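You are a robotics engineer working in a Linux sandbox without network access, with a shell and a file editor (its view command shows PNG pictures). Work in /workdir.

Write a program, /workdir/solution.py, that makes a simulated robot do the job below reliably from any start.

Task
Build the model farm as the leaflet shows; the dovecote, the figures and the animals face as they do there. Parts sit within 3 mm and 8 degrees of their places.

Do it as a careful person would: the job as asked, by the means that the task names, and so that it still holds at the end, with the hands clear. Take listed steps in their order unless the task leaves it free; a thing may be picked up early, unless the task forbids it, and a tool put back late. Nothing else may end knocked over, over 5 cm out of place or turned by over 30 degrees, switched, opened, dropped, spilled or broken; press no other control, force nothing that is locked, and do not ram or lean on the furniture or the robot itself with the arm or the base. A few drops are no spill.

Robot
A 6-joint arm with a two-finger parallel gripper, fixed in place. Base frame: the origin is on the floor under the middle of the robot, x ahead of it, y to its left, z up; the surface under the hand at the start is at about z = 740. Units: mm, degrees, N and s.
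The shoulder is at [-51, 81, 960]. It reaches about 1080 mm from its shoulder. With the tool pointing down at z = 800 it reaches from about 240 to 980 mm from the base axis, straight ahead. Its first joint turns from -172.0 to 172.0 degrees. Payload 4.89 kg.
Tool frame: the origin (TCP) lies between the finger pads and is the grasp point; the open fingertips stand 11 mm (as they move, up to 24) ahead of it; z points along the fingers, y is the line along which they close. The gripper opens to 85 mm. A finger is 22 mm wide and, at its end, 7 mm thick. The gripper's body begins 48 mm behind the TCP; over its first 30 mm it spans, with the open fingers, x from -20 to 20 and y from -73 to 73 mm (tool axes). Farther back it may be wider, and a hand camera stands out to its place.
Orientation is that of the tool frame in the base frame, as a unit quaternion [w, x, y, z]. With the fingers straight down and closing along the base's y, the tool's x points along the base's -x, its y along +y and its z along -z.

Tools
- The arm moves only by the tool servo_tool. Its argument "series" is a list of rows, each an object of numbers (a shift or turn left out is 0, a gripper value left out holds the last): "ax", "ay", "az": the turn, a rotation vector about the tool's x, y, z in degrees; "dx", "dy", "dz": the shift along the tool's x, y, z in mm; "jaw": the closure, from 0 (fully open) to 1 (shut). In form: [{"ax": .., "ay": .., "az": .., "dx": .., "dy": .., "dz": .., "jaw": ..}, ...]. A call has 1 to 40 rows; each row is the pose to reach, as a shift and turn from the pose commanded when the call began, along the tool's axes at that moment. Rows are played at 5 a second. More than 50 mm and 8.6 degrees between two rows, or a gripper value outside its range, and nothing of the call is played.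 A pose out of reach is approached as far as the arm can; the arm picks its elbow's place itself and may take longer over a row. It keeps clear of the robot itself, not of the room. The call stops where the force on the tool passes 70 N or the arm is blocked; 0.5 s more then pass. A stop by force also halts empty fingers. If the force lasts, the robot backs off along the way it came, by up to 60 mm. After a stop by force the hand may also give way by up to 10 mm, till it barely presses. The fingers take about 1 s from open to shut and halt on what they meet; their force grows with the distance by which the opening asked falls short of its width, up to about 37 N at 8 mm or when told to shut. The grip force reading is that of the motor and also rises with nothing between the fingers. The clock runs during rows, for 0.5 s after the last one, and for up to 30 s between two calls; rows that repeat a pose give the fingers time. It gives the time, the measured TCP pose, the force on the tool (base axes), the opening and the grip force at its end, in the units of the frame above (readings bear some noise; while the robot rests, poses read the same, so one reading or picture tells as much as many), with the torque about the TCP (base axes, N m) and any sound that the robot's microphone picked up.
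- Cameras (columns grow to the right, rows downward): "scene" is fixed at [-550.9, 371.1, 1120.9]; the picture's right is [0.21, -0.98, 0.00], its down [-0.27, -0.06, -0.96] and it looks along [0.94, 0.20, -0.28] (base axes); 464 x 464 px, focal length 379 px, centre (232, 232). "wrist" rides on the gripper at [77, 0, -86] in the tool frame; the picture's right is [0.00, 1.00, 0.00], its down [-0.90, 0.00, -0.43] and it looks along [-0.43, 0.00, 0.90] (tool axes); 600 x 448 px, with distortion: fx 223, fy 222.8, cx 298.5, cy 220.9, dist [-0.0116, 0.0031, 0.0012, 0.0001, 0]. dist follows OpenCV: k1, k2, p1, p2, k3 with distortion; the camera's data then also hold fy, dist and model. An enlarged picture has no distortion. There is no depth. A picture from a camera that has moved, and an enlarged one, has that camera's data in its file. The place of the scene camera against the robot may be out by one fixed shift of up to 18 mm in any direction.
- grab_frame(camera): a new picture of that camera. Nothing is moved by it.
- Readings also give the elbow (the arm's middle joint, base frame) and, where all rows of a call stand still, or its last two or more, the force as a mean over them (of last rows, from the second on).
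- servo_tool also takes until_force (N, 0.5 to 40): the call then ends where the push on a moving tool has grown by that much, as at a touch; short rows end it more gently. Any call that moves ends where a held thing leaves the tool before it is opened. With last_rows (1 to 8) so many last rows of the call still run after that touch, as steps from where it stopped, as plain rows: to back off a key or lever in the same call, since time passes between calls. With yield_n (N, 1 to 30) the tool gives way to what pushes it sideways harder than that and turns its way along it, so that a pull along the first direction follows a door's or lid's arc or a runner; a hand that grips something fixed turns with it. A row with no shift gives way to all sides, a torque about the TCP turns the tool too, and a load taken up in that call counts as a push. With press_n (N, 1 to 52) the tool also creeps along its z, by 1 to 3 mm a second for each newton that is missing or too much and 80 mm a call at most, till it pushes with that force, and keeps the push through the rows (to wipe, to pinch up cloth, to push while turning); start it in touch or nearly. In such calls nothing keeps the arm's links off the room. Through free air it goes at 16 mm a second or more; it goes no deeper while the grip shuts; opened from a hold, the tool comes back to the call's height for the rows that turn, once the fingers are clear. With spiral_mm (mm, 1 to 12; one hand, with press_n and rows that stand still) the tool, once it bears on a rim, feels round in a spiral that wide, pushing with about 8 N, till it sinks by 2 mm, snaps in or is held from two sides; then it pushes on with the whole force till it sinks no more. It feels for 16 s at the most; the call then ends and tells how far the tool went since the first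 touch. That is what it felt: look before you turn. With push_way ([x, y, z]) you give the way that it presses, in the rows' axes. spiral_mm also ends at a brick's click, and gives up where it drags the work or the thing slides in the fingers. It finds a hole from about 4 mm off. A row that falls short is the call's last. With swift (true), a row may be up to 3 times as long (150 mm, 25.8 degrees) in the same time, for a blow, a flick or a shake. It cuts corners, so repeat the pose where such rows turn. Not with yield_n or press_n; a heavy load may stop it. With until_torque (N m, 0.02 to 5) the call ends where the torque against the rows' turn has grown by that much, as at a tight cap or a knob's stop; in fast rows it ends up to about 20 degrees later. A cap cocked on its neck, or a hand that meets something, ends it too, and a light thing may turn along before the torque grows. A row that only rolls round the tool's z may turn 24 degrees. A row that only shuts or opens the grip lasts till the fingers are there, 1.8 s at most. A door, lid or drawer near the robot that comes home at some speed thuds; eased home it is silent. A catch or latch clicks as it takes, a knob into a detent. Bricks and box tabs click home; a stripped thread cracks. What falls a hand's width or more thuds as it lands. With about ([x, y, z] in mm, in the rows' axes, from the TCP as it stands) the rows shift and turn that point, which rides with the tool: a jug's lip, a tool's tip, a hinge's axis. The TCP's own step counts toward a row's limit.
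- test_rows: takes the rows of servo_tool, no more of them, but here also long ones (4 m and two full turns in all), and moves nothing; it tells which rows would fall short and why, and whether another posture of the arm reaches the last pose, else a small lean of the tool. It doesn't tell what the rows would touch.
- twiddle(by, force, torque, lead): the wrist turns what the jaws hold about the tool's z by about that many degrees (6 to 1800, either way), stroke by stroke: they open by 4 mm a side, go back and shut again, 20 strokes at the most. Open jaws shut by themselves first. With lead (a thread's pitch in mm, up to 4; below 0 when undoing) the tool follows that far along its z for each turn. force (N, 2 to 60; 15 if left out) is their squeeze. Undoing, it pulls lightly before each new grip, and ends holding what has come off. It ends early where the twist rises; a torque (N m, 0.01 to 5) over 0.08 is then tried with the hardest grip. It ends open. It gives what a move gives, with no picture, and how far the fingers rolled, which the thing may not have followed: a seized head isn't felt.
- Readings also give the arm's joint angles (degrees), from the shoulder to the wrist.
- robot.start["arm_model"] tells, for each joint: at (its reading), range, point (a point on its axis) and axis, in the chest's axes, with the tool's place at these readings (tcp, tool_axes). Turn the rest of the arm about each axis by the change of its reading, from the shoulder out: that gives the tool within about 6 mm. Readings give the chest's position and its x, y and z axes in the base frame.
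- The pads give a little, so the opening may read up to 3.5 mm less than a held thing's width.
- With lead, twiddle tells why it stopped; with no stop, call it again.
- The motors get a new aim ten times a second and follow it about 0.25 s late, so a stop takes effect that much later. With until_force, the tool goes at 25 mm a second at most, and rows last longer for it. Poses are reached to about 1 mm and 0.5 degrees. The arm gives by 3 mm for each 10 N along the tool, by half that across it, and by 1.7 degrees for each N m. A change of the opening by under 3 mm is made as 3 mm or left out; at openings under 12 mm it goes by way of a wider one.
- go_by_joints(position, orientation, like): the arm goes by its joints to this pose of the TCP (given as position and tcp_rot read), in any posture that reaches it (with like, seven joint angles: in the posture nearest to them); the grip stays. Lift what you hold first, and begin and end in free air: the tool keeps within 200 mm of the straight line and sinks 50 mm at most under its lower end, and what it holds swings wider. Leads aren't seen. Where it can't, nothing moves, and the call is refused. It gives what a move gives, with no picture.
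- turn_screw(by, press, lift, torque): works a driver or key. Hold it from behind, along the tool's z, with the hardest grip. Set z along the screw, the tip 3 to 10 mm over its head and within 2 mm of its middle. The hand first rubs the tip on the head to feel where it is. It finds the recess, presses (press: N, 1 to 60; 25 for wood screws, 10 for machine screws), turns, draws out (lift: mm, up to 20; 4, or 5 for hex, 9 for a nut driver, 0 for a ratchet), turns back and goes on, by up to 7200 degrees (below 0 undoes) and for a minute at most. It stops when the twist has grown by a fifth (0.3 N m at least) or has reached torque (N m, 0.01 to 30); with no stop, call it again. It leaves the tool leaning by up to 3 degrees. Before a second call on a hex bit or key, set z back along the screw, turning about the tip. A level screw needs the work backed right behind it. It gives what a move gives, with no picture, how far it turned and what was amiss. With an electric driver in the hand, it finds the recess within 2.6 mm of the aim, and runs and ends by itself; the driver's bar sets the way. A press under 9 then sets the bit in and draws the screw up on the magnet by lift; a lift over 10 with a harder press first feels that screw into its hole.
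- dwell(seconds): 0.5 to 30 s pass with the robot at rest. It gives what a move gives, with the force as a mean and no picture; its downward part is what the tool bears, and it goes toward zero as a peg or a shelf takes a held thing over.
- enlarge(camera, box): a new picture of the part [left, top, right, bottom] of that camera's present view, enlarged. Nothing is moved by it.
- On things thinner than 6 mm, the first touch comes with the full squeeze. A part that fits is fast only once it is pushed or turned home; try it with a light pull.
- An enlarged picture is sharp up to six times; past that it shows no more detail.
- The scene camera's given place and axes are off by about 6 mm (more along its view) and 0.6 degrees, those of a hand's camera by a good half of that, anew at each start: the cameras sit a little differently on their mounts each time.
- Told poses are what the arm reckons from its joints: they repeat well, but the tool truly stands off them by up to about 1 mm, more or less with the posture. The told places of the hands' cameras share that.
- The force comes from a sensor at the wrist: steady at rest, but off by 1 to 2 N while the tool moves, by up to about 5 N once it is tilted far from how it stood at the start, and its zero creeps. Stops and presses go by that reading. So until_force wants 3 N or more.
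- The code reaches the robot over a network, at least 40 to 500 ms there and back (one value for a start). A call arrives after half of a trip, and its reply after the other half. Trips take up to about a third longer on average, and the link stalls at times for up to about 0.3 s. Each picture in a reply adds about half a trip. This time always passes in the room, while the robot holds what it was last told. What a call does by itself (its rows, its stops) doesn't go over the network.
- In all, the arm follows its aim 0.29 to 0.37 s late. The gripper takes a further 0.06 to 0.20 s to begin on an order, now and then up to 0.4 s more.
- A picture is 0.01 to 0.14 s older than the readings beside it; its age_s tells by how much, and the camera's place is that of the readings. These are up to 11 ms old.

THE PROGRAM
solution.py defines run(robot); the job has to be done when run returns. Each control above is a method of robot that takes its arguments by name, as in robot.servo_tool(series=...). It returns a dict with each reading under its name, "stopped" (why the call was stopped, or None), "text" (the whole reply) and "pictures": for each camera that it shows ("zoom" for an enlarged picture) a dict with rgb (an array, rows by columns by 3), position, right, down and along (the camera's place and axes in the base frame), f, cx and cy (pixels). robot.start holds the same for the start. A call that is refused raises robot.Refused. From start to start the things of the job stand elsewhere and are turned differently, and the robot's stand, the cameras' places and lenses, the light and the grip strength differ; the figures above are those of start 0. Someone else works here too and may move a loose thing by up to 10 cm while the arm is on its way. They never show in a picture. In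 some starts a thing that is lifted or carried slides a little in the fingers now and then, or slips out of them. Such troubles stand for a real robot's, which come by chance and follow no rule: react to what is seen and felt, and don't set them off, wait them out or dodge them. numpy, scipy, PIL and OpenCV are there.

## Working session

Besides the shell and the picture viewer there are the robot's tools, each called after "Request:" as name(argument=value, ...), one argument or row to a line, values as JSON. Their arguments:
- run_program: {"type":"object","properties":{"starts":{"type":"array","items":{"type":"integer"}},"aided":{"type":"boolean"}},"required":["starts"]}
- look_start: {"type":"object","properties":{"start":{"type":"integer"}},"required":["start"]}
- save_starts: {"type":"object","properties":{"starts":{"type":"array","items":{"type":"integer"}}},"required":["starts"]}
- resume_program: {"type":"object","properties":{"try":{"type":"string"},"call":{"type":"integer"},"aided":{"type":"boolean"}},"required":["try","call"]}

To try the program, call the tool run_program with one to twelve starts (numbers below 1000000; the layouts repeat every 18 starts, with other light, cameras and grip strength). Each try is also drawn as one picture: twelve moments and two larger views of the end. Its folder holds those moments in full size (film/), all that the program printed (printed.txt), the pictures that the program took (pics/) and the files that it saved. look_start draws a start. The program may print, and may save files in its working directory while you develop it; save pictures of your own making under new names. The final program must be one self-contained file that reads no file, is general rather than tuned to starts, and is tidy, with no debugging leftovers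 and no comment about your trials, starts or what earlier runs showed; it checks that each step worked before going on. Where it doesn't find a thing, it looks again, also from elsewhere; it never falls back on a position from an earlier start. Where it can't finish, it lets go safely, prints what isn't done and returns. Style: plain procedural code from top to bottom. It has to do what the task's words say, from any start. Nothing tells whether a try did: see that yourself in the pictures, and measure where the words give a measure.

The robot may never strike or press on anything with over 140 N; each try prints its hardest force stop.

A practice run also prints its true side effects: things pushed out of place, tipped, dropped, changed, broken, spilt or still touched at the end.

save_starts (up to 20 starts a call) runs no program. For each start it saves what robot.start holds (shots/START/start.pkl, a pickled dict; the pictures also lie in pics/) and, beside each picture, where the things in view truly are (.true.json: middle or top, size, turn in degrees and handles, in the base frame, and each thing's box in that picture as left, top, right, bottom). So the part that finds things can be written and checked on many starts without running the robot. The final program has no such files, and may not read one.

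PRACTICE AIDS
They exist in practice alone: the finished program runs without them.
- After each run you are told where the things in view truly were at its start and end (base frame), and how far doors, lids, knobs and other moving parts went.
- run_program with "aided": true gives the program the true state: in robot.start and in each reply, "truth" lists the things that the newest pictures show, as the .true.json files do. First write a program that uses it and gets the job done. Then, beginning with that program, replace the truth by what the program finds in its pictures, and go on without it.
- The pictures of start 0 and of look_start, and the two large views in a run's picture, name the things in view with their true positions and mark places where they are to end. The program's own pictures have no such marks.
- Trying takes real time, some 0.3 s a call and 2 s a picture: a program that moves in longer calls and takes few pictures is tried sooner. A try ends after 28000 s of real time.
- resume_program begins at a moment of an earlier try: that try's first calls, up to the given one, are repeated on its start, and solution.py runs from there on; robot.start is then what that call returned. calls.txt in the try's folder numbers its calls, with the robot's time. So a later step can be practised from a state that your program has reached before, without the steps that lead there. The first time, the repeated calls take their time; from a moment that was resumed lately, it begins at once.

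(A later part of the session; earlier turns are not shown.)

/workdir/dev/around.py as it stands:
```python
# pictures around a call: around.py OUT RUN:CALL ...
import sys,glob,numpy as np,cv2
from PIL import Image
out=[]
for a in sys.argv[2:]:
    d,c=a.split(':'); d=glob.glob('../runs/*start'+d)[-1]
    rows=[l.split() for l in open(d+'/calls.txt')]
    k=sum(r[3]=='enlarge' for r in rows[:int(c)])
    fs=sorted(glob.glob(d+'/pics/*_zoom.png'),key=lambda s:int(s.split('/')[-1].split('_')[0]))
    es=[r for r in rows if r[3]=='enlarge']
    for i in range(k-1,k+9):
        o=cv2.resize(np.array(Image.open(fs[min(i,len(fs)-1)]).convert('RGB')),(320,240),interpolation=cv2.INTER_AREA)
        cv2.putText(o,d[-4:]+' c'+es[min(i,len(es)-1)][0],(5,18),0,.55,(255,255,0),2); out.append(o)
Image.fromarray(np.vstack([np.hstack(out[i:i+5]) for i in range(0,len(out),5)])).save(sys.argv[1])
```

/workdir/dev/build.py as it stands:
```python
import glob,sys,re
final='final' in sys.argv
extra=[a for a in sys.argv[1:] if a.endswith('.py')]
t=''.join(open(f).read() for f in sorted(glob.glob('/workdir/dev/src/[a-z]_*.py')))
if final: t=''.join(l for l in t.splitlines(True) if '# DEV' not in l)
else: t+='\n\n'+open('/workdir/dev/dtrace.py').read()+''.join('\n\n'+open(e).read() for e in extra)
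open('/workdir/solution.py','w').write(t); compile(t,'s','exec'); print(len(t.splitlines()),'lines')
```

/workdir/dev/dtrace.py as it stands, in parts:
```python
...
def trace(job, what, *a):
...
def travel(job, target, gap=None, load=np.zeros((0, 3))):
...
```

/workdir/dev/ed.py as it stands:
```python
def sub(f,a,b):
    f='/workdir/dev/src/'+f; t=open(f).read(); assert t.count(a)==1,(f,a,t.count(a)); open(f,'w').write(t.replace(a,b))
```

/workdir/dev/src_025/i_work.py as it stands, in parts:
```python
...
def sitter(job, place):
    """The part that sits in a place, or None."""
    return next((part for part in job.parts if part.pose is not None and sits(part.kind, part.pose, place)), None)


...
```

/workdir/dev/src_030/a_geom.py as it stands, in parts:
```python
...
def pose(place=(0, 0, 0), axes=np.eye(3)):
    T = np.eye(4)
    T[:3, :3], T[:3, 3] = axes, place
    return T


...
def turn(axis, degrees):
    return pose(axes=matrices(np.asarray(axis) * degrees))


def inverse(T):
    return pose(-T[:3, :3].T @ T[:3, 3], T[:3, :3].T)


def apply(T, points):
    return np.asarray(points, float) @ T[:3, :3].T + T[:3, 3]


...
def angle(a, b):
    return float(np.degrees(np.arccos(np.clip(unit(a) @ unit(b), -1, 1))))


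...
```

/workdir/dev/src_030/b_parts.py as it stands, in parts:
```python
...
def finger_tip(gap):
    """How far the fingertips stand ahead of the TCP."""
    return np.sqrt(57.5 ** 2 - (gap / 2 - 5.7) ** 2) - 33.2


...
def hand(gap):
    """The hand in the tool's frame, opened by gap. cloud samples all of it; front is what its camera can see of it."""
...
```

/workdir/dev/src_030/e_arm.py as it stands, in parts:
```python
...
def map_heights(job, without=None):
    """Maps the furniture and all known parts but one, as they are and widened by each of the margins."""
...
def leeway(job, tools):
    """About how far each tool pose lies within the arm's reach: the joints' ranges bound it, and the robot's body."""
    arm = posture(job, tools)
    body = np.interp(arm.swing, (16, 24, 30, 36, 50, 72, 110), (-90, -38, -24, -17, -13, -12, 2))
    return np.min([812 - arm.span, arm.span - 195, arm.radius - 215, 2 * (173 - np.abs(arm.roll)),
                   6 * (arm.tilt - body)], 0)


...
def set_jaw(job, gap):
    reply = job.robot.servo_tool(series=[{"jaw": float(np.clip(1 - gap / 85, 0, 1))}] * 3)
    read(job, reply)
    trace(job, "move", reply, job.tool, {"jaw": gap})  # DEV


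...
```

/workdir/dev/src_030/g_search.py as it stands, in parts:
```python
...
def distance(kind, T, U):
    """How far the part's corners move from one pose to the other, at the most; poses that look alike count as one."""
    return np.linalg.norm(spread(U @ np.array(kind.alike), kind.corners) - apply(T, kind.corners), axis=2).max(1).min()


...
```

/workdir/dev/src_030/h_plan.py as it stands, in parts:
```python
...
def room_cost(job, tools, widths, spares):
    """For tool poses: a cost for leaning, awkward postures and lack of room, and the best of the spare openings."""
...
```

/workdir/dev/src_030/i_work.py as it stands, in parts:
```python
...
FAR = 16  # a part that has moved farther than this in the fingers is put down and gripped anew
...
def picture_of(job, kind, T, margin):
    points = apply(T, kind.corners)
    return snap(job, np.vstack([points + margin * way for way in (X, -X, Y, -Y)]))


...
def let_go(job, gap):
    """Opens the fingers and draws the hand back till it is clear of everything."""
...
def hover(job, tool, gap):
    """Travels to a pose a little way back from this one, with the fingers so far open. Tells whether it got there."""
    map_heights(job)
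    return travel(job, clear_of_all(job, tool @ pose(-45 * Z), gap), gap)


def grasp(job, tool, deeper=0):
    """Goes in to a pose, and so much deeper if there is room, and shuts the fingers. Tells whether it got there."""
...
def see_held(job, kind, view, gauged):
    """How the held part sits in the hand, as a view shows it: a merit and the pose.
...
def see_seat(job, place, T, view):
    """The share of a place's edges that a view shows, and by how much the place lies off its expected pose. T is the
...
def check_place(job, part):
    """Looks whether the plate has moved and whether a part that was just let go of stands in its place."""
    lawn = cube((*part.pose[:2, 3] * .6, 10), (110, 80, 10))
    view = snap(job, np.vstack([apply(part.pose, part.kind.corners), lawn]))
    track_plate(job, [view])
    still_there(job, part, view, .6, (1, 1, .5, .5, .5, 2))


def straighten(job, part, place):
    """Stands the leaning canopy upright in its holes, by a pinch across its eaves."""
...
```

```bash
cd /workdir/dev; python around.py m2.png 5405:122 5405:237 5405:261; python around.py m3.png 5408:174 5408:261 5408:341 5402:301; grep -n "holding\|job.hold\b" src/*.py
```

```text
src/i_work.py:175:    job.hold = job.gap
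src/i_work.py:209:def holding(job):
src/i_work.py:210:    return job.gap > max(job.hold - 3.5, 1.5)
src/i_work.py:277:    if not (any(holding(job) and travel(job, tool, load=load) for _ in range(3)) and holding(job)):
src/i_work.py:295:        goal = spare_spot(job, part) if goal is None and holding(job) else goal
src/i_work.py:303:    if holding(job):
src/i_work.py:328:    if blind(job, job.tool[None], goal[:3, 3] + (kind.depth + 9) * Z)[0] or not holding(job):
src/i_work.py:349:        if holding(job):
src/i_work.py:352:        if holding(job) and 1.5 < left < (depth + 9 if firm and attempt < 2 else depth - 4):
src/i_work.py:357:        if not holding(job) or left < depth / 2 - .5:
src/i_work.py:358:            return holding(job) and left > -5
src/i_work.py:385:        if attempt == 3 or not holding(job) or not gauge(job, goal, kind.depth):
```

View /workdir/dev/m2.png

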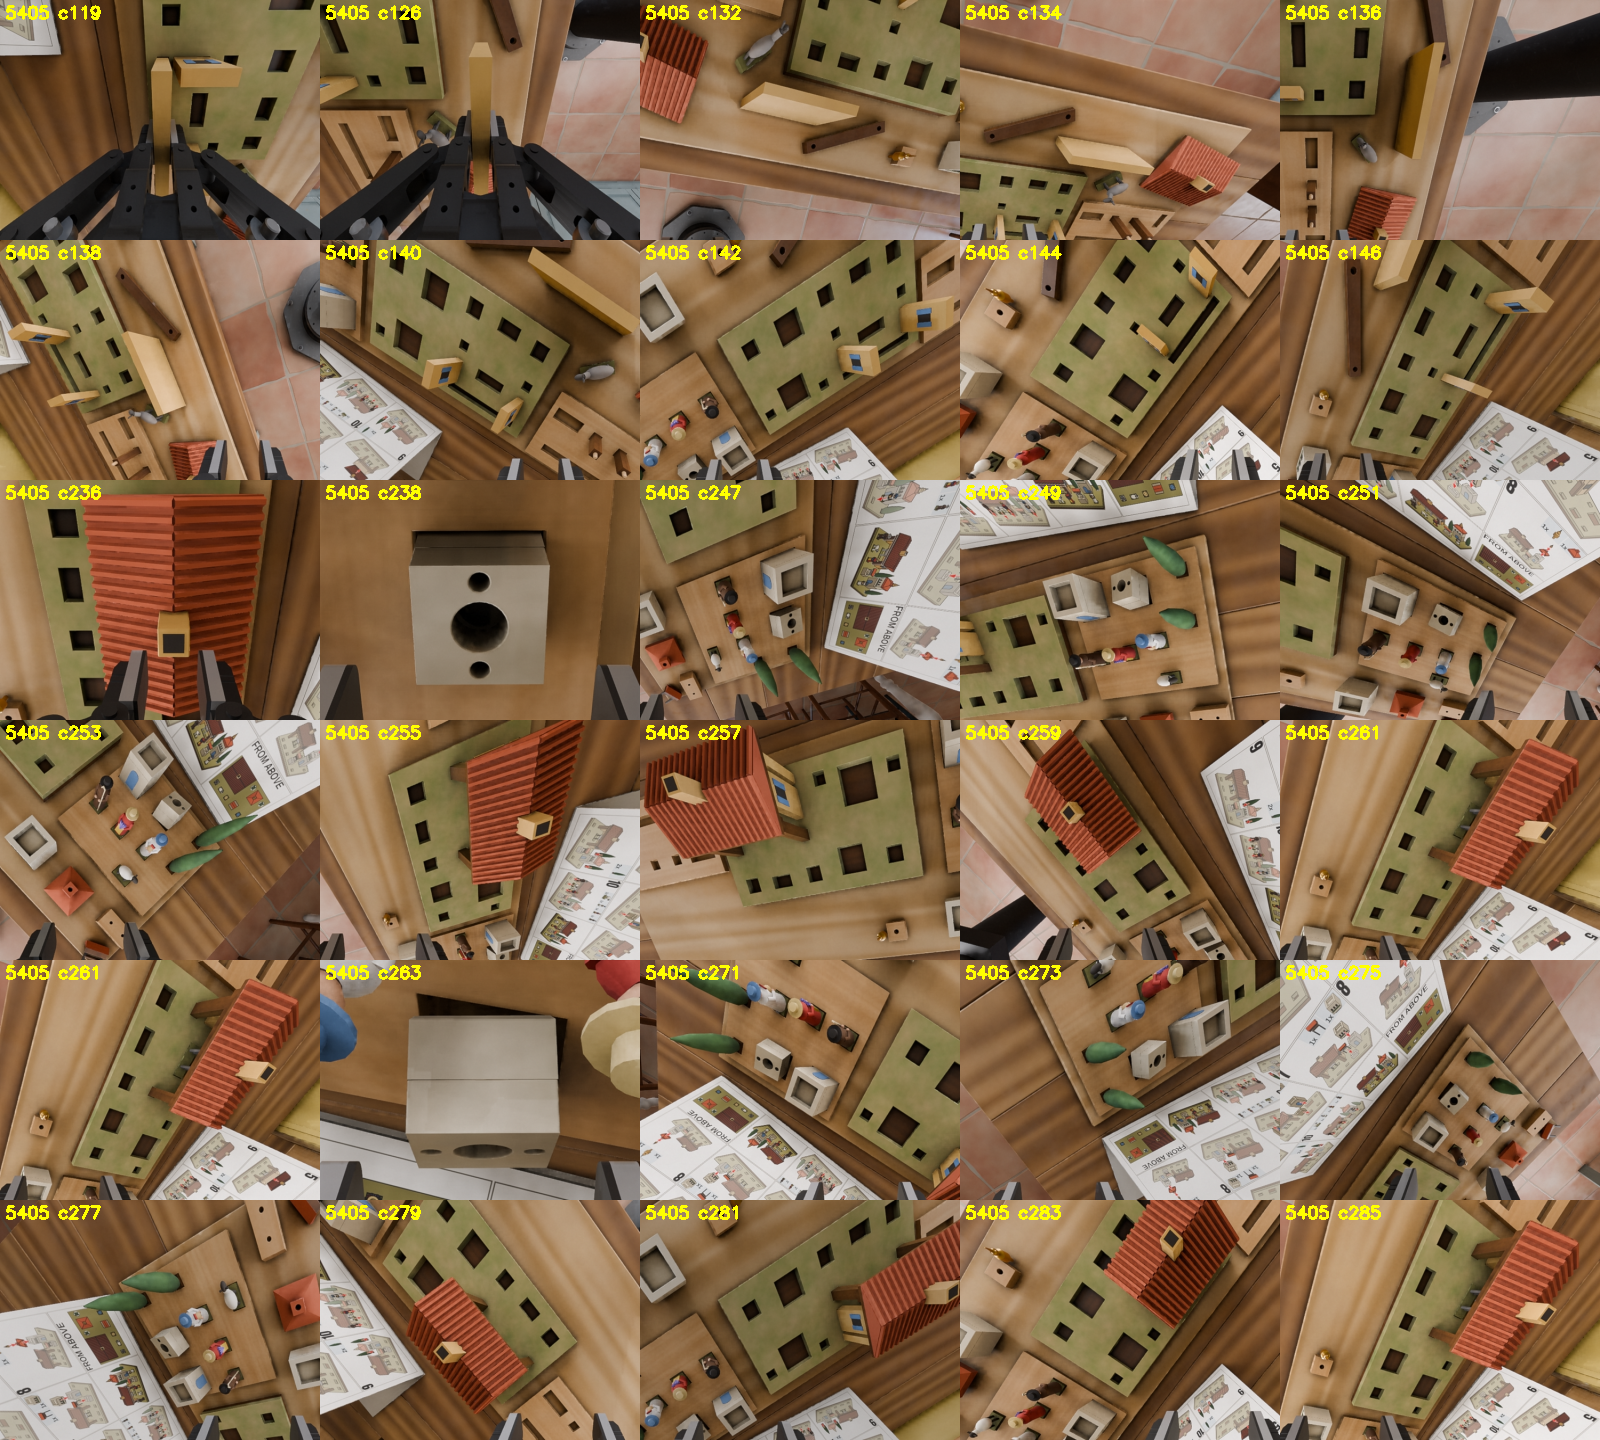

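```bash
cd /workdir; cat > solution.py <<'E'
import numpy as np
from scipy.spatial.transform import Rotation
def show(tag, r):
    print(tag, r.get("t"), r.get("stopped"), r.get("grip_width"), r.get("contact_force"),
          [(t["centre"], t["tilt"]) for t in r.get("truth") or [] if "cypress" in t["name"]])
def run(robot):
    show("start", robot.start)
    R = Rotation.from_quat(robot.start["tcp_rot"], scalar_first=True).as_matrix()
    up = R.T @ (0, 0, 1)
    rows = [dict(zip(("dx", "dy", "dz"), (up * h).round(3).tolist())) for h in (2, 5, 9, 14, 20, 20)]
    r = robot.servo_tool(series=rows)
    show("lift", r)
    r = robot.servo_tool(series=[{"jaw": 1 - 33 / 85}] * 3)
    show("open", r)
    show("dwell", robot.dwell(seconds=2))
    show("scene", robot.enlarge(camera="scene", box=[290, 180, 440, 330]))
E
```

```text
(no output)
```

Request:
resume_program(
  try="032_start5414",
  call=354,
  aided=true,
)

```text
start 5414: the program ran to its end; ended at 824 s after 4 calls; force stops 0; side effects: none; picture: runs/036_start5414/film.png
truly, at the start (base frame, mm): long barn wall middle [424.0, 686.0, 789.0], turned -45.0 degrees; short barn wall middle [193.0, 663.0, 789.0], turned 162.0 degrees; short barn wall middle [290.0, 714.0, 789.0], turned -45.0 degrees; barn post middle [339.0, 672.0, 788.0], turned -45.0 degrees; barn post middle [375.0, 636.0, 788.0], turned -45.0 degrees; clay donkey middle [152.0, 507.0, 749.0], turned 134.0 degrees; barn beam middle [425.0, 342.0, 758.0], turned -29.0 degrees; barn roof middle [262.0, 566.0, 779.0], turned -45.0 degrees; dovecote foot middle [764.0, 325.0, 782.0], turned -45.0 degrees; dovecote loft middle [597.0, 187.0, 777.0], turned -45.0 degrees; dovecote roof middle [654.0, 124.0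, 775.0], turned -45.0 degrees; brass finial middle [522.0, 289.0, 773.0], turned 170.0 degrees; model cypress middle [884.0, 226.0, 807.0], turned -45.0 degrees; model cypress middle [834.0, 177.0, 807.0], turned -45.0 degrees; model well middle [820.0, 269.0, 768.0], turned -45.0 degrees; well canopy middle [720.0, -44.0, 763.0], turned 68.0 degrees
truly, at the end (base frame, mm): long barn wall middle [558.0, 538.0, 799.0], turned -45.0 degrees; short barn wall middle [578.0, 473.0, 799.0], turned 135.0 degrees; short barn wall middle [494.0, 557.0, 799.0], turned -45.0 degrees; barn post middle [465.0, 527.0, 798.0], turned 45.0 degrees; barn post middle [548.0, 444.0, 798.0], turned -45.0 degrees; clay donkey middle [529.0, 504.0, 790.0], turned -45.0 degrees; barn beam middle [506.0, 486.0, 831.0], turned 135.0 degrees; barn roof middle [534.0, 513.0, 857.0], turned 135.0 degrees; dovecote foot middle [650.0, 410.0, 792.0], turned -45.0 degrees; dovecote loft middle [650.0, 410.0, 839.0], turned -45.0 degrees; dovecote roof middle [650.0, 411.0, 879.0], turned -45.0 degrees; brass finial middle [651.0, 411.0, 912.0], turned 69.0 degrees; model cypress middle [935.0, 275.0, 756.0], turned -49.0 degrees; model cypress middle [828.0, 243.0, 772.0], turned 147.0 degrees; model well middle [563.0, 366.0, 778.0], turned -45.0 degrees; well canopy middle [563.0, 365.0, 808.0], turned 135.0 degrees
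start 817.5 None 21.1 [0.1, -0.2, 0.9] [([884.0, 226.0, 807.0], 0), ([835.0, 176.0, 807.0], 1)]
lift 819.5 None 18.0 [-0.3, -0.2, -0.4] [([884.0, 226.0, 807.0], 0), ([837.0, 182.0, 816.0], 11)]
open 821.4 None 33.5 [-0.3, -0.3, -0.4] [([935.0, 275.0, 756.0], 106), ([828.0, 243.0, 772.0], 92)]
dwell 824.0 None 33.5 [-0.2, -0.4, -0.3] [([935.0, 275.0, 756.0], 106), ([828.0, 243.0, 772.0], 92)]
scene None None None None [([935.0, 275.0, 756.0], 106), ([828.0, 243.0, 772.0], 92)]
```

View /workdir/dev/m3.png

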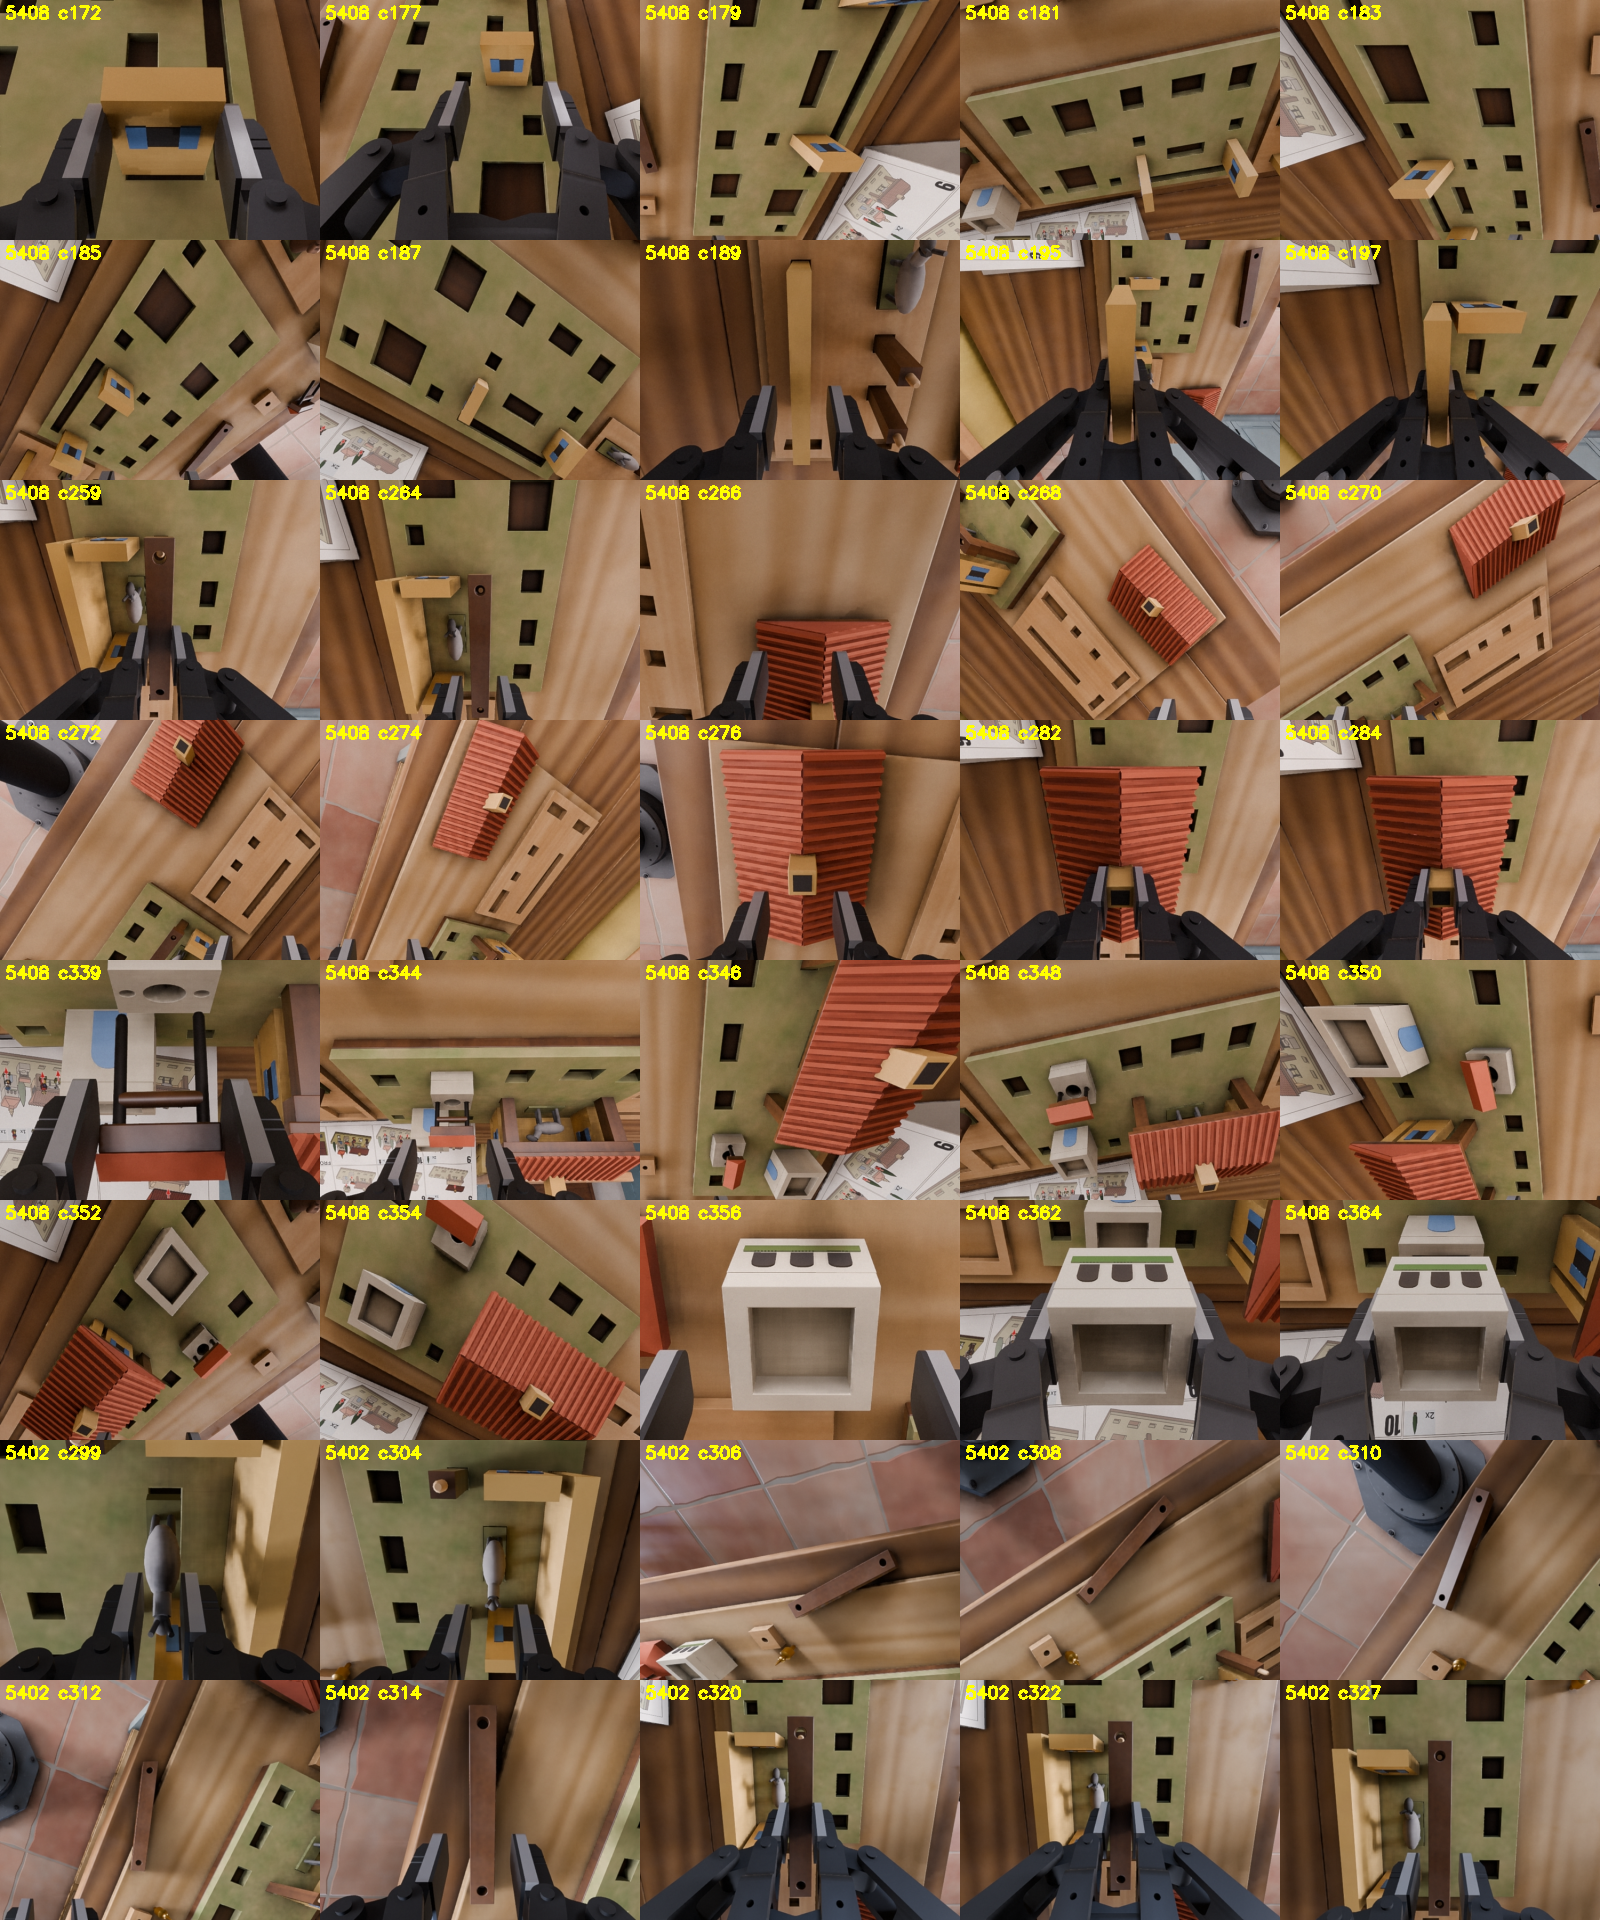

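```bash
cd /workdir/dev; cp final_031.py ../solution.py; python - <<'E'
import glob,numpy as np,cv2
from PIL import Image
d='../runs/032_start5411'
rows=[l.split() for l in open(d+'/calls.txt')]
fs=sorted(glob.glob(d+'/pics/*_zoom.png'),key=lambda s:int(s.split('/')[-1].split('_')[0]))
es=[r for r in rows if r[3]=='enlarge']
sel=[i for i,e in enumerate(es) if int(e[0])>235]
print(len(sel))
out=[]
for i in sel:
    o=cv2.resize(np.array(Image.open(fs[i]).convert('RGB')),(200,150),interpolation=cv2.INTER_AREA)
    cv2.putText(o,'c'+es[i][0],(3,15),0,.5,(255,255,0),2); out.append(o)
while len(out)%8: out.append(0*o)
Image.fromarray(np.vstack([np.hstack(out[i:i+8]) for i in range(0,len(out),8)])).save('m2.png')
E
```

```text
58
```

View /workdir/dev/m2.png

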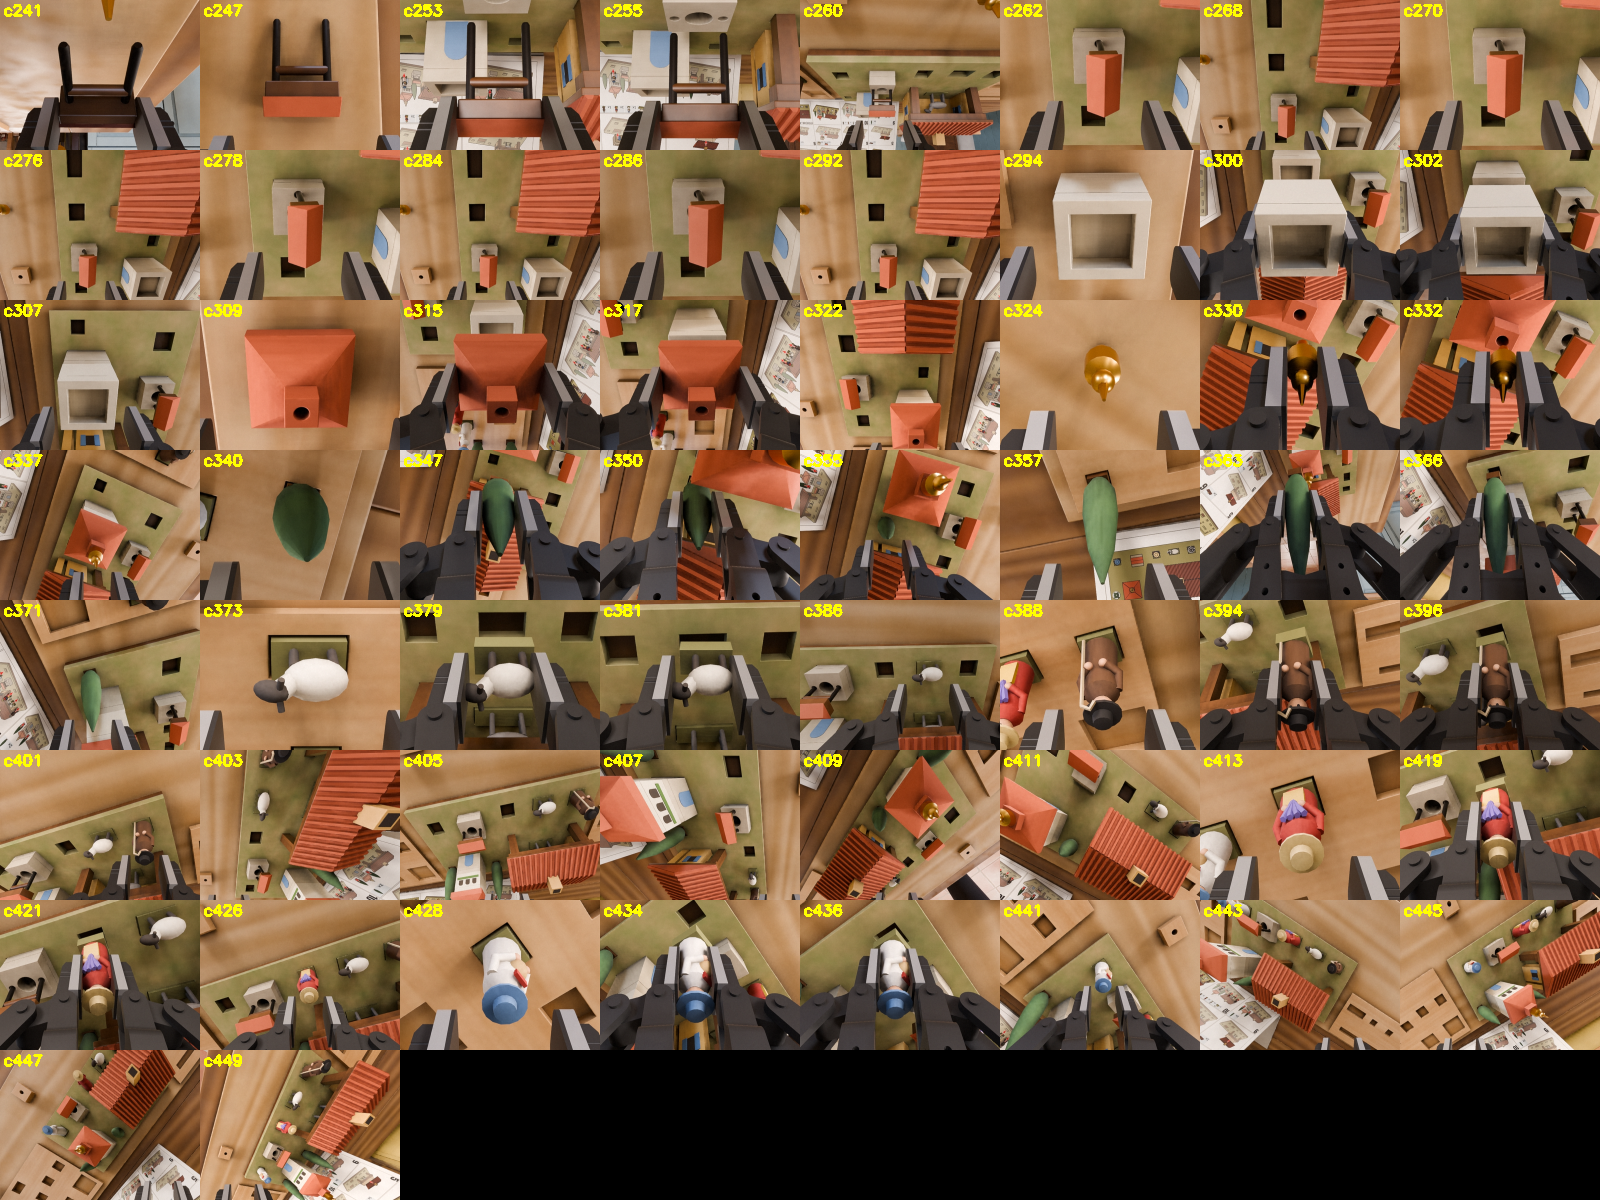

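```bash
cd /workdir; cat > solution.py <<'E'
import numpy as np
from scipy.spatial.transform import Rotation
def state(robot):
    r = robot.enlarge(camera="wrist", box=[200, 150, 400, 300])
    out = []
    for t in r.get("truth") or []:
        if "well" in t["name"]:
            out.append((t["centre"], t["tilt"], [v for k, v in t.items() if "box" in k]))
    return out
def run(robot):
    R = Rotation.from_quat(robot.start["tcp_rot"], scalar_first=True).as_matrix()
    print(robot.start["position"], robot.start["grip_width"], R.round(2).tolist())
    print("begin", state(robot))
    back = np.sign(R[:, 1] @ (1, 1, 0))
    at = 0
    for d in (0, -.4, -.8, -1.2, -1.6, -2, -2.4, -3, -2, -1.5, -1, -.5, 0, .5, 1, 1.5, 2, 2.5, 1, .5, 0, -.5, -1):
        robot.servo_tool(series=[{"dy": float(back * (d - at))}] * 2)
        at = d
        r = robot.servo_tool(series=[{"jaw": 1.}] * 3)
        robot.servo_tool(series=[{"jaw": 1 - 40 / 85}] * 3)
        print(d, r["grip_width"], round(float(np.dot(r["contact_force"], (.707, .707, 0))), 1), state(robot)[-1:])
E
```

```text
(no output)
```

Request:
resume_program(
  try="032_start5411",
  call=264,
  aided=true,
)

```text
start 5411: the program ran to its end; ended at 693 s after 93 calls; force stops 0; side effects: none; picture: runs/037_start5411/film.png
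truly, at the start (base frame, mm): long barn wall middle [389.0, 721.0, 789.0], turned -45.0 degrees; short barn wall middle [279.0, 643.0, 789.0], turned -46.0 degrees; short barn wall middle [103.0, 717.0, 746.0], turned -49.0 degrees; barn post middle [304.0, 707.0, 788.0], turned -45.0 degrees; barn post middle [339.0, 672.0, 788.0], turned -45.0 degrees; clay donkey middle [333.0, 425.0, 780.0], turned 12.0 degrees; barn beam middle [274.0, 481.0, 758.0], turned 42.0 degrees; barn roof middle [197.0, 568.0, 779.0], turned 117.0 degrees; dovecote foot middle [728.0, 361.0, 782.0], turned -45.0 degrees; dovecote loft middle [562.0, 223.0, 777.0], turned -45.0 degrees; dovecote roof middle [619.0, 159.0, 775.0], turned -45.0 degrees; brass finial middle [397.0, 368.0, 773.0], turned 52.0 degrees; model cypress middle [849.0, 262.0, 807.0], turned -45.0 degrees; model cypress middle [799.0, 212.0, 807.0], turned -45.0 degrees; model well middle [785.0, 304.0, 768.0], turned -45.0 degrees; well canopy middle [706.0, -2.0, 763.0], turned 38.0 degrees
truly, at the end (base frame, mm): long barn wall middle [523.0, 573.0, 799.0], turned -45.0 degrees; short barn wall middle [543.0, 509.0, 799.0], turned -45.0 degrees; barn post middle [513.0, 479.0, 798.0], turned -45.0 degrees; barn beam middle [472.0, 520.0, 831.0], turned 135.0 degrees; barn roof middle [499.0, 548.0, 857.0], turned 135.0 degrees; dovecote foot middle [614.0, 445.0, 792.0], turned -45.0 degrees; dovecote loft middle [562.0, 223.0, 777.0], turned -45.0 degrees; dovecote roof middle [619.0, 159.0, 775.0], turned -45.0 degrees; brass finial middle [397.0, 368.0, 773.0], turned 52.0 degrees; model cypress middle [849.0, 262.0, 807.0], turned -45.0 degrees; model cypress middle [799.0, 212.0, 807.0], turned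 -45.0 degrees; model well middle [528.0, 402.0, 778.0], turned -45.0 degrees; well canopy middle [526.0, 400.0, 808.0], turned -45.0 degrees; clay shepherd middle [661.0, 308.0, 786.0], turned -45.0 degrees; clay lavender seller middle [700.0, 269.0, 786.0], turned -45.0 degrees; clay miller middle [746.0, 237.0, 786.0], turned -45.0 degrees
[529.4, 399.2, 839.7] 40.1 [[-0.71, 0.71, -0.0], [0.71, 0.71, -0.0], [-0.0, -0.01, -1.0]]
begin [([528.0, 401.0, 778.0], 0, []), ([529.0, 402.0, 809.0], 3, [])]
0 21.6 -0.3 [([529.0, 402.0, 809.0], 3, [])]
-0.4 21.6 -0.0 [([529.0, 402.0, 809.0], 4, [])]
-0.8 22.1 -0.1 [([529.0, 402.0, 809.0], 4, [])]
-1.2 21.6 0.1 [([529.0, 402.0, 809.0], 4, [])]
-1.6 21.6 0.6 [([527.0, 400.0, 809.0], 2, [])]
-2 21.6 -0.1 [([527.0, 400.0, 808.0], 6, [])]
-2.4 21.6 -0.4 [([526.0, 399.0, 808.0], 7, [])]
-3 21.6 -0.6 [([527.0, 399.0, 808.0], 7, [])]
-2 21.6 -0.5 [([527.0, 399.0, 808.0], 7, [])]
-1.5 21.6 -0.5 [([526.0, 400.0, 808.0], 7, [])]
-1 21.6 -0.8 [([527.0, 400.0, 808.0], 7, [])]
-0.5 21.6 -0.4 [([526.0, 400.0, 808.0], 7, [])]
0 21.6 -0.4 [([529.0, 402.0, 808.0], 0, [])]
0.5 21.6 -0.4 [([529.0, 402.0, 808.0], 0, [])]
1 22.1 -0.2 [([529.0, 402.0, 808.0], 0, [])]
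1.5 21.6 -0.6 [([529.0, 402.0, 808.0], 0, [])]
2 21.6 -0.5 [([529.0, 402.0, 808.0], 0, [])]
2.5 21.6 -0.6 [([529.0, 402.0, 809.0], 2, [])]
1 21.6 -0.1 [([528.0, 402.0, 808.0], 0, [])]
0.5 21.6 -0.2 [([528.0, 402.0, 808.0], 0, [])]
0 21.6 -0.5 [([526.0, 400.0, 808.0], 6, [])]
-0.5 21.6 -0.4 [([526.0, 400.0, 808.0], 7, [])]
-1 21.6 -0.4 [([526.0, 400.0, 808.0], 7, [])]
```

```bash
cd /workdir/dev; cp final_031.py ../solution.py; python - <<'E'
rows=[l.split() for l in open('../runs/032_start5405/calls.txt')]
for a,b in((110,133),(236,248),(261,272),(284,300)):
    print(' '.join(r[0]+':%.1f'%(float(r[1])-float(p[1]))+('E' if r[3]=='enlarge' else '') for p,r in zip(rows[a-1:],rows[a:b])))
E
sed -n 160,182p src/i_work.py; sed -n 262,284p src/i_work.py; sed -n 396,440p src/i_work.py; grep -n "holding\|straighten\|see_held\|carry" dtrace.py sm.py; cat ed.py
```

```text
111:0.4E 112:4.1 113:2.4 114:2.1 115:2.2 116:3.8 117:0.3E 118:7.6 119:0.3E 120:1.6 121:1.5 122:1.8 123:1.8 124:3.3 125:5.1 126:0.3E 127:3.7 128:3.6 129:1.9 130:2.8 131:5.4 132:0.5E 133:7.2
237:6.0 238:0.4E 239:3.3 240:2.5 241:1.9 242:2.2 243:1.4 244:2.3 245:2.7 246:2.4 247:0.3E 248:4.0
262:6.1 263:0.4E 264:3.3 265:2.4 266:1.9 267:1.8 268:2.4 269:2.5 270:2.6 271:0.4E 272:3.6
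285:0.3E 286:6.2 287:0.3E 288:3.3 289:2.4 290:2.1 291:2.2 292:4.4 293:0.3E 294:2.1 295:0.4E 296:1.6 297:5.8 298:2.0 299:2.8 300:0.3E
        part.failed.append(plan.grip)
        return False
    view = picture_of(job, part.kind, part.pose, 12)
    if not still_there(job, part, view, max(.35, .68 - .08 * tries), (1.5, 1.5, .1, .1, .1, 2)):
        return False
    tool = part.pose @ plan.grip
    there = grasp(job, tool, 2.5 if plan.width < 8 else 0)
    trace(job, "gripped", part.kind.name, there, plan.width, job.gap)  # DEV
    if not there or not -6 < job.gap - plan.width < 3.5 or job.gap < 2:
        part.failed.append(plan.grip)
        let_go(job, gap)
        lose(part)
        return False
    off = inverse(job.tool) @ tool
    job.held = pose(off[:3, 3] * (1, 0, 1)) @ turn(Y, turn_vector(off)[1]) @ inverse(plan.grip)
    job.hold = job.gap
    lose(part)
    map_heights(job)
    move(job, [raised(job.tool, height) for height in (2, 5, 9, 14, 20, 20)])
    return True


def slide(job, part, shift):
              if part.pose is not None and part.kind.build not in place.bearers] + [(place.kind.shape, T, .6)]
    U, shares = fit_pose(place.seat, job.plate, [view], others, (3, 2, 1.3, .8, .5),
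                         (1.2, 1.2, .15, .01, .01, .7 if place.bearers else .1), raised(place.pose, place.kind.depth))
    seat = U @ inverse(job.plate) if shares[0] > .5 else np.eye(4)
    trace(job, "seat", shares, apply(seat, place.pose[:3, 3]) - place.pose[:3, 3], turn_vector(seat)[2])  # DEV
    return shares[0], seat


def carry(job, kind, goal, gauged=False):
    """Takes the held part over its goal, so high that it hits nothing if it slides down in the fingers, and looks at
    it there. Tells whether it got there and sits about as it did."""
    before, load = job.held, apply(job.held, kind.cloud)
    load = np.vstack([load, load + Z * max(finger_tip(job.gap) - load[:, 2].min() - 10, 0)])
    tool = goal @ inverse(job.held)
    tool = raised(tool, 18 - headroom(job.wide[-1:], tool[None], np.vstack([hand(round(job.gap)).cloud, load]))[0, 0])
    if not (any(holding(job) and travel(job, tool, load=load) for _ in range(3)) and holding(job)):
        return False
    merit, job.held = see_held(job, kind, picture_of(job, kind, job.tool @ job.held, 20), gauged)
    return merit > .35 and distance(kind, before, job.held) < FAR


def spare_spot(job, part):
    """A pose on open ground in which the held part can be left with the least turning, or None."""

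def straighten(job, part, place):
    """Stands the leaning canopy upright in its holes, by a pinch across its eaves."""
    grips = part.kind.grips
    map_heights(job, part)
    costs = room_cost(job, place.pose @ grips.tools, grips.widths, {16: 0})[0] + grips.flaws
    costs[(np.abs(grips.tools[:, 1, 1]) < .99) | (grips.widths < 20)] = np.inf
    grip, gap = grips.tools[costs.argmin()], grips.widths[costs.argmin()] + 18
    trace(job, "note straighten", angle(part.pose[:3, 2], Z), costs.min())  # DEV
    if np.isfinite(costs).any() and hover(job, place.pose @ grip, gap):
        view = picture_of(job, part.kind, place.pose, 24)
        grasp(job, see_seat(job, place, part.pose, view)[1] @ place.pose @ grip)
        let_go(job, gap)
        part.pose = place.pose
        check_place(job, part)


def carry_out(job, part, place, plan):
    """Takes a part to a rest or into its place, as planned."""
    trace(job, "PLAN", part.kind.name, plan.final, plan.cost, plan.width, plan.spare, plan.grip[:3, 3], "y", plan.grip[:3, 1], "z", plan.grip[:3, 2], "from", part.pose[:3, 3], "to", plan.goal[:3, 3])  # DEV
    if not pick_up(job, part, plan, place.tries):
        return
    if not plan.final:
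        put_down(job, part, plan.goal)
        release(job, part, plan.width + 12)
        return
    part.pose = set_in(job, place, plan)
    if part.pose is None:
        part.failed.append(plan.grip)
        put_down(job, part, None)
        release(job, part, plan.width + 12)
        for spot in (apply(part.last, part.kind.centre), 0 * X):
            look_around(job, spot, 140)
        return
    release(job, part, plan.width + 6)
    check_place(job, part)
    for _ in range(4):
        if part.kind.build is canopy and part is sitter(job, place) and angle(part.pose[:3, 2], Z) > 3:
            straighten(job, part, place)


def empty_places(job):
    return [place for place in job.places if sitter(job, place) is None]


def sub(f,a,b):
    f='/workdir/dev/src/'+f; t=open(f).read(); assert t.count(a)==1,(f,a,t.count(a)); open(f,'w').write(t.replace(a,b))
```

```bash
cd /workdir/dev; python - <<'E'
from ed import sub
sub('i_work.py','''def holding(job):
    return job.gap > max(job.hold - 3.5, 1.5)
''','''def narrowed(job):
    """Tells whether the fingers have closed further: the part has left them, or slid to where it is thinner."""
    return job.gap < job.hold - 1.5


def holding(job):
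    """Tells whether something is still between the fingers. If they have closed further, they get time to shut."""
    if narrowed(job):
        trace(job, "note narrowed", job.hold, job.gap)  # DEV
        set_jaw(job, 0)
        trace(job, "note shut", job.gap)  # DEV
        job.hold = job.gap
    return job.gap > 1.5
''')
sub('i_work.py','''def carry(job, kind, goal, gauged=False):
    """Takes the held part over its goal, so high that it hits nothing if it slides down in the fingers, and looks at
    it there. Tells whether it got there and sits about as it did."""
    before, load = job.held, apply(job.held, kind.cloud)
''','''def check_held(job, kind, gauged):
    """Looks at the held part and corrects its pose in the hand. Tells whether it sits about as it did."""
    before = job.held
    merit, job.held = see_held(job, kind, picture_of(job, kind, job.tool @ job.held, 20), gauged)
    return merit > .35 and distance(kind, before, job.held) < FAR


def carry(job, kind, goal, gauged=False):
    """Takes the held part over its goal, so high that it hits nothing if it slides down in the fingers, and looks at
    it there. Tells whether it got there and sits about as it did."""
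    if narrowed(job) and not (holding(job) and check_held(job, kind, False)):
        return False
    load = apply(job.held, kind.cloud)
''')
sub('i_work.py','''    if not (any(holding(job) and travel(job, tool, load=load) for _ in range(3)) and holding(job)):
        return False
    merit, job.held = see_held(job, kind, picture_of(job, kind, job.tool @ job.held, 20), gauged)
    return merit > .35 and distance(kind, before, job.held) < FAR
''','''    there = any(holding(job) and travel(job, tool, load=load) for _ in range(3))
    return there and holding(job) and check_held(job, kind, gauged)
''')
sub('i_work.py','''def straighten(job, part, place):
    """Stands the leaning canopy upright in its holes, by a pinch across its eaves."""
    grips = part.kind.grips
    map_heights(job, part)
    costs = room_cost(job, place.pose @ grips.tools, grips.widths, {16: 0})[0] + grips.flaws
    costs[(np.abs(grips.tools[:, 1, 1]) < .99) | (grips.widths < 20)] = np.inf
    grip, gap = grips.tools[costs.argmin()], grips.widths[costs.argmin()] + 18
    trace(job, "note straighten", angle(part.pose[:3, 2], Z), costs.min())  # DEV
    if np.isfinite(costs).any() and hover(job, place.pose @ grip, gap):
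        view = picture_of(job, part.kind, place.pose, 24)
        grasp(job, see_seat(job, place, part.pose, view)[1] @ place.pose @ grip)
        let_go(job, gap)
        part.pose = place.pose
        check_place(job, part)
''','''def straighten(job, part, place):
    """Stands the canopy upright if it leans in its holes, by a pinch across its eaves. Its feet then stand off to the
    other side, so the pinch aims beyond the middle, and farther each time that it leans the same way."""
    grips, sides = part.kind.grips, []
    while len(sides) < 5 and part is sitter(job, place) and angle(part.pose[:3, 2], Z) > 3:
        sides.append(np.sign(part.pose[1, 2]))
        map_heights(job, part)
        costs = room_cost(job, place.pose @ grips.tools, grips.widths, {16: 0})[0] + grips.flaws
        costs[(np.abs(grips.tools[:, 1, 1]) < .99) | (grips.widths < 20)] = np.inf
        tool = place.pose @ pose(-sides[-1] * (.7 + .4 * sides.count(sides[-1])) * Y) @ grips.tools[costs.argmin()]
        gap = grips.widths[costs.argmin()] + 18
        trace(job, "note straighten", angle(part.pose[:3, 2], Z) * sides[-1], costs.min())  # DEV
        if np.isfinite(costs).any() and hover(job, tool, gap):
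            view = picture_of(job, part.kind, place.pose, 24)
            grasp(job, see_seat(job, place, part.pose, view)[1] @ tool)
            let_go(job, gap)
            part.pose = place.pose
            check_place(job, part)
''')
sub('i_work.py','''    for _ in range(4):
        if part.kind.build is canopy and part is sitter(job, place) and angle(part.pose[:3, 2], Z) > 3:
            straighten(job, part, place)
''','''    if part.kind.build is canopy:
        straighten(job, part, place)
''')
E
python build.py final; python lint.py; awk 'length>120' ../solution.py; python build.py; grep -n "INJECT" ../solution.py | head; cat dtrace.py | head -60
```

```text
2121 lines
unused {'run'}
2193 lines
2176:INJECT = 0
2183:    job.fresh = job.rng.random() < INJECT and tries < 4
import pickle, time, os
cv2.setNumThreads(1)
_T0 = time.time()
_N = [0]
np.set_printoptions(suppress=True, linewidth=220, precision=2)
def trace(job, what, *a):
    f = open("trace.txt", "a")
    if what == "move":
        r, T, o = a
        job.t = r["t"]; _N[0] += 1
        D = inverse(T) @ job.tool
        extra = [l for l in r["text"].split("\n") if l.split(":")[0] not in ("t", "position", "mean force", "tcp_rot", "contact_force", "ft_torque", "grip_width", "finger_force", "elbow", "chest position", "chest axes", "joint angles", "joints allow a turn about the tool's z of")]
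        print(f"  mv t={r['t']:.1f} at", job.tool[:3, 3], "err", job.tool[:3, 3] - T[:3, 3], turn_vector(D), "F", job.force, "gap", r["grip_width"], r["finger_force"], o or "", r["stopped"] or "", extra or "", file=f)
    elif what == "snap":
        v = a[0]; v.n = _N[0] = _N[0] + 1
        os.makedirs("v", exist_ok=True)
        pickle.dump(dict(told=v.told, told_f=v.told_f, centre=v.centre, size=v.size, tool=v.tool, gap=job.gap, farm=job.farm, mount=job.mount, truth=a[1].get("truth"),
                         png=cv2.imencode(".png", v.rgb)[1]), open(f"v/{v.n:04d}.pkl", "wb"))
        print(f"  snap {v.n}", file=f)
    else:
        print(f"[{getattr(job, 't', 0):.0f}s real {time.time() - _T0:.0f} cpu {time.process_time():.0f}]", what, *[np.round(x, 2) if isinstance(x, (float, np.ndarray)) else x for x in a], file=f)
INJECT = 0
_travel, _begin, _pick = travel, begin, pick_up
def begin(robot):
    job = _begin(robot)
    job.rng, job.fresh = np.random.default_rng(int(robot.start["pictures"]["wrist"]["rgb"].astype(int).sum())), False
    return job
def pick_up(job, part, plan, tries):
    job.fresh = job.rng.random() < INJECT and tries < 4
    return _pick(job, part, plan, tries)
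def travel(job, target, gap=None, load=np.zeros((0, 3))):
    if len(load) and job.fresh:
        job.fresh = False
        poses = route(job, target, np.vstack([hand(round(job.gap)).cloud, load]), 0)
        if leeway(job, np.array(poses)).min() > 0:
            k = job.rng.integers(1, max(2, len(poses) - 4))
            move(job, poses[:k]); trace(job, "note DROP", job.tool[:3, 3].round()); move(job, poses[k:k + 2], min(job.gap + 8, 85)); set_jaw(job, 0)
            return False
    return _travel(job, target, gap, load)
```

```bash
cd /workdir/dev; cat >> dtrace.py <<'E'
SLIP = .75
_pick2 = pick_up
def pick_up(job, part, plan, tries):
    if part.kind.build in (cypress, *FIGURES) and plan.final and tries < 2 and job.rng.random() < SLIP and part.pose[2, 2] > .99:
        d, a = job.rng.uniform(9, 24), job.rng.uniform(-12, 12)
        grip = pose(d * Z) @ plan.grip @ turn(Y, a)
        p = apply(inverse(grip), part.kind.body.skin.at)
        p = p[(np.abs(p[:, 0]) < 11) & (p[:, 2] < finger_tip(18))]
        if len(p) > 20 and leeway(job, part.pose @ grip) > 3:
            width = int(round(np.ptp(p[:, 1])))
            trace(job, "note STAGED", d, a, plan.width, width)
            ok = _pick2(job, part, SimpleNamespace(**{**vars(plan), "grip": grip, "width": width, "spare": plan.width + plan.spare - width}), tries)
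            if ok:
                job.held, job.hold = job.held @ grip @ inverse(plan.grip), plan.width
            return ok
    return _pick2(job, part, plan, tries)
E
python build.py
```

```text
2209 lines
```

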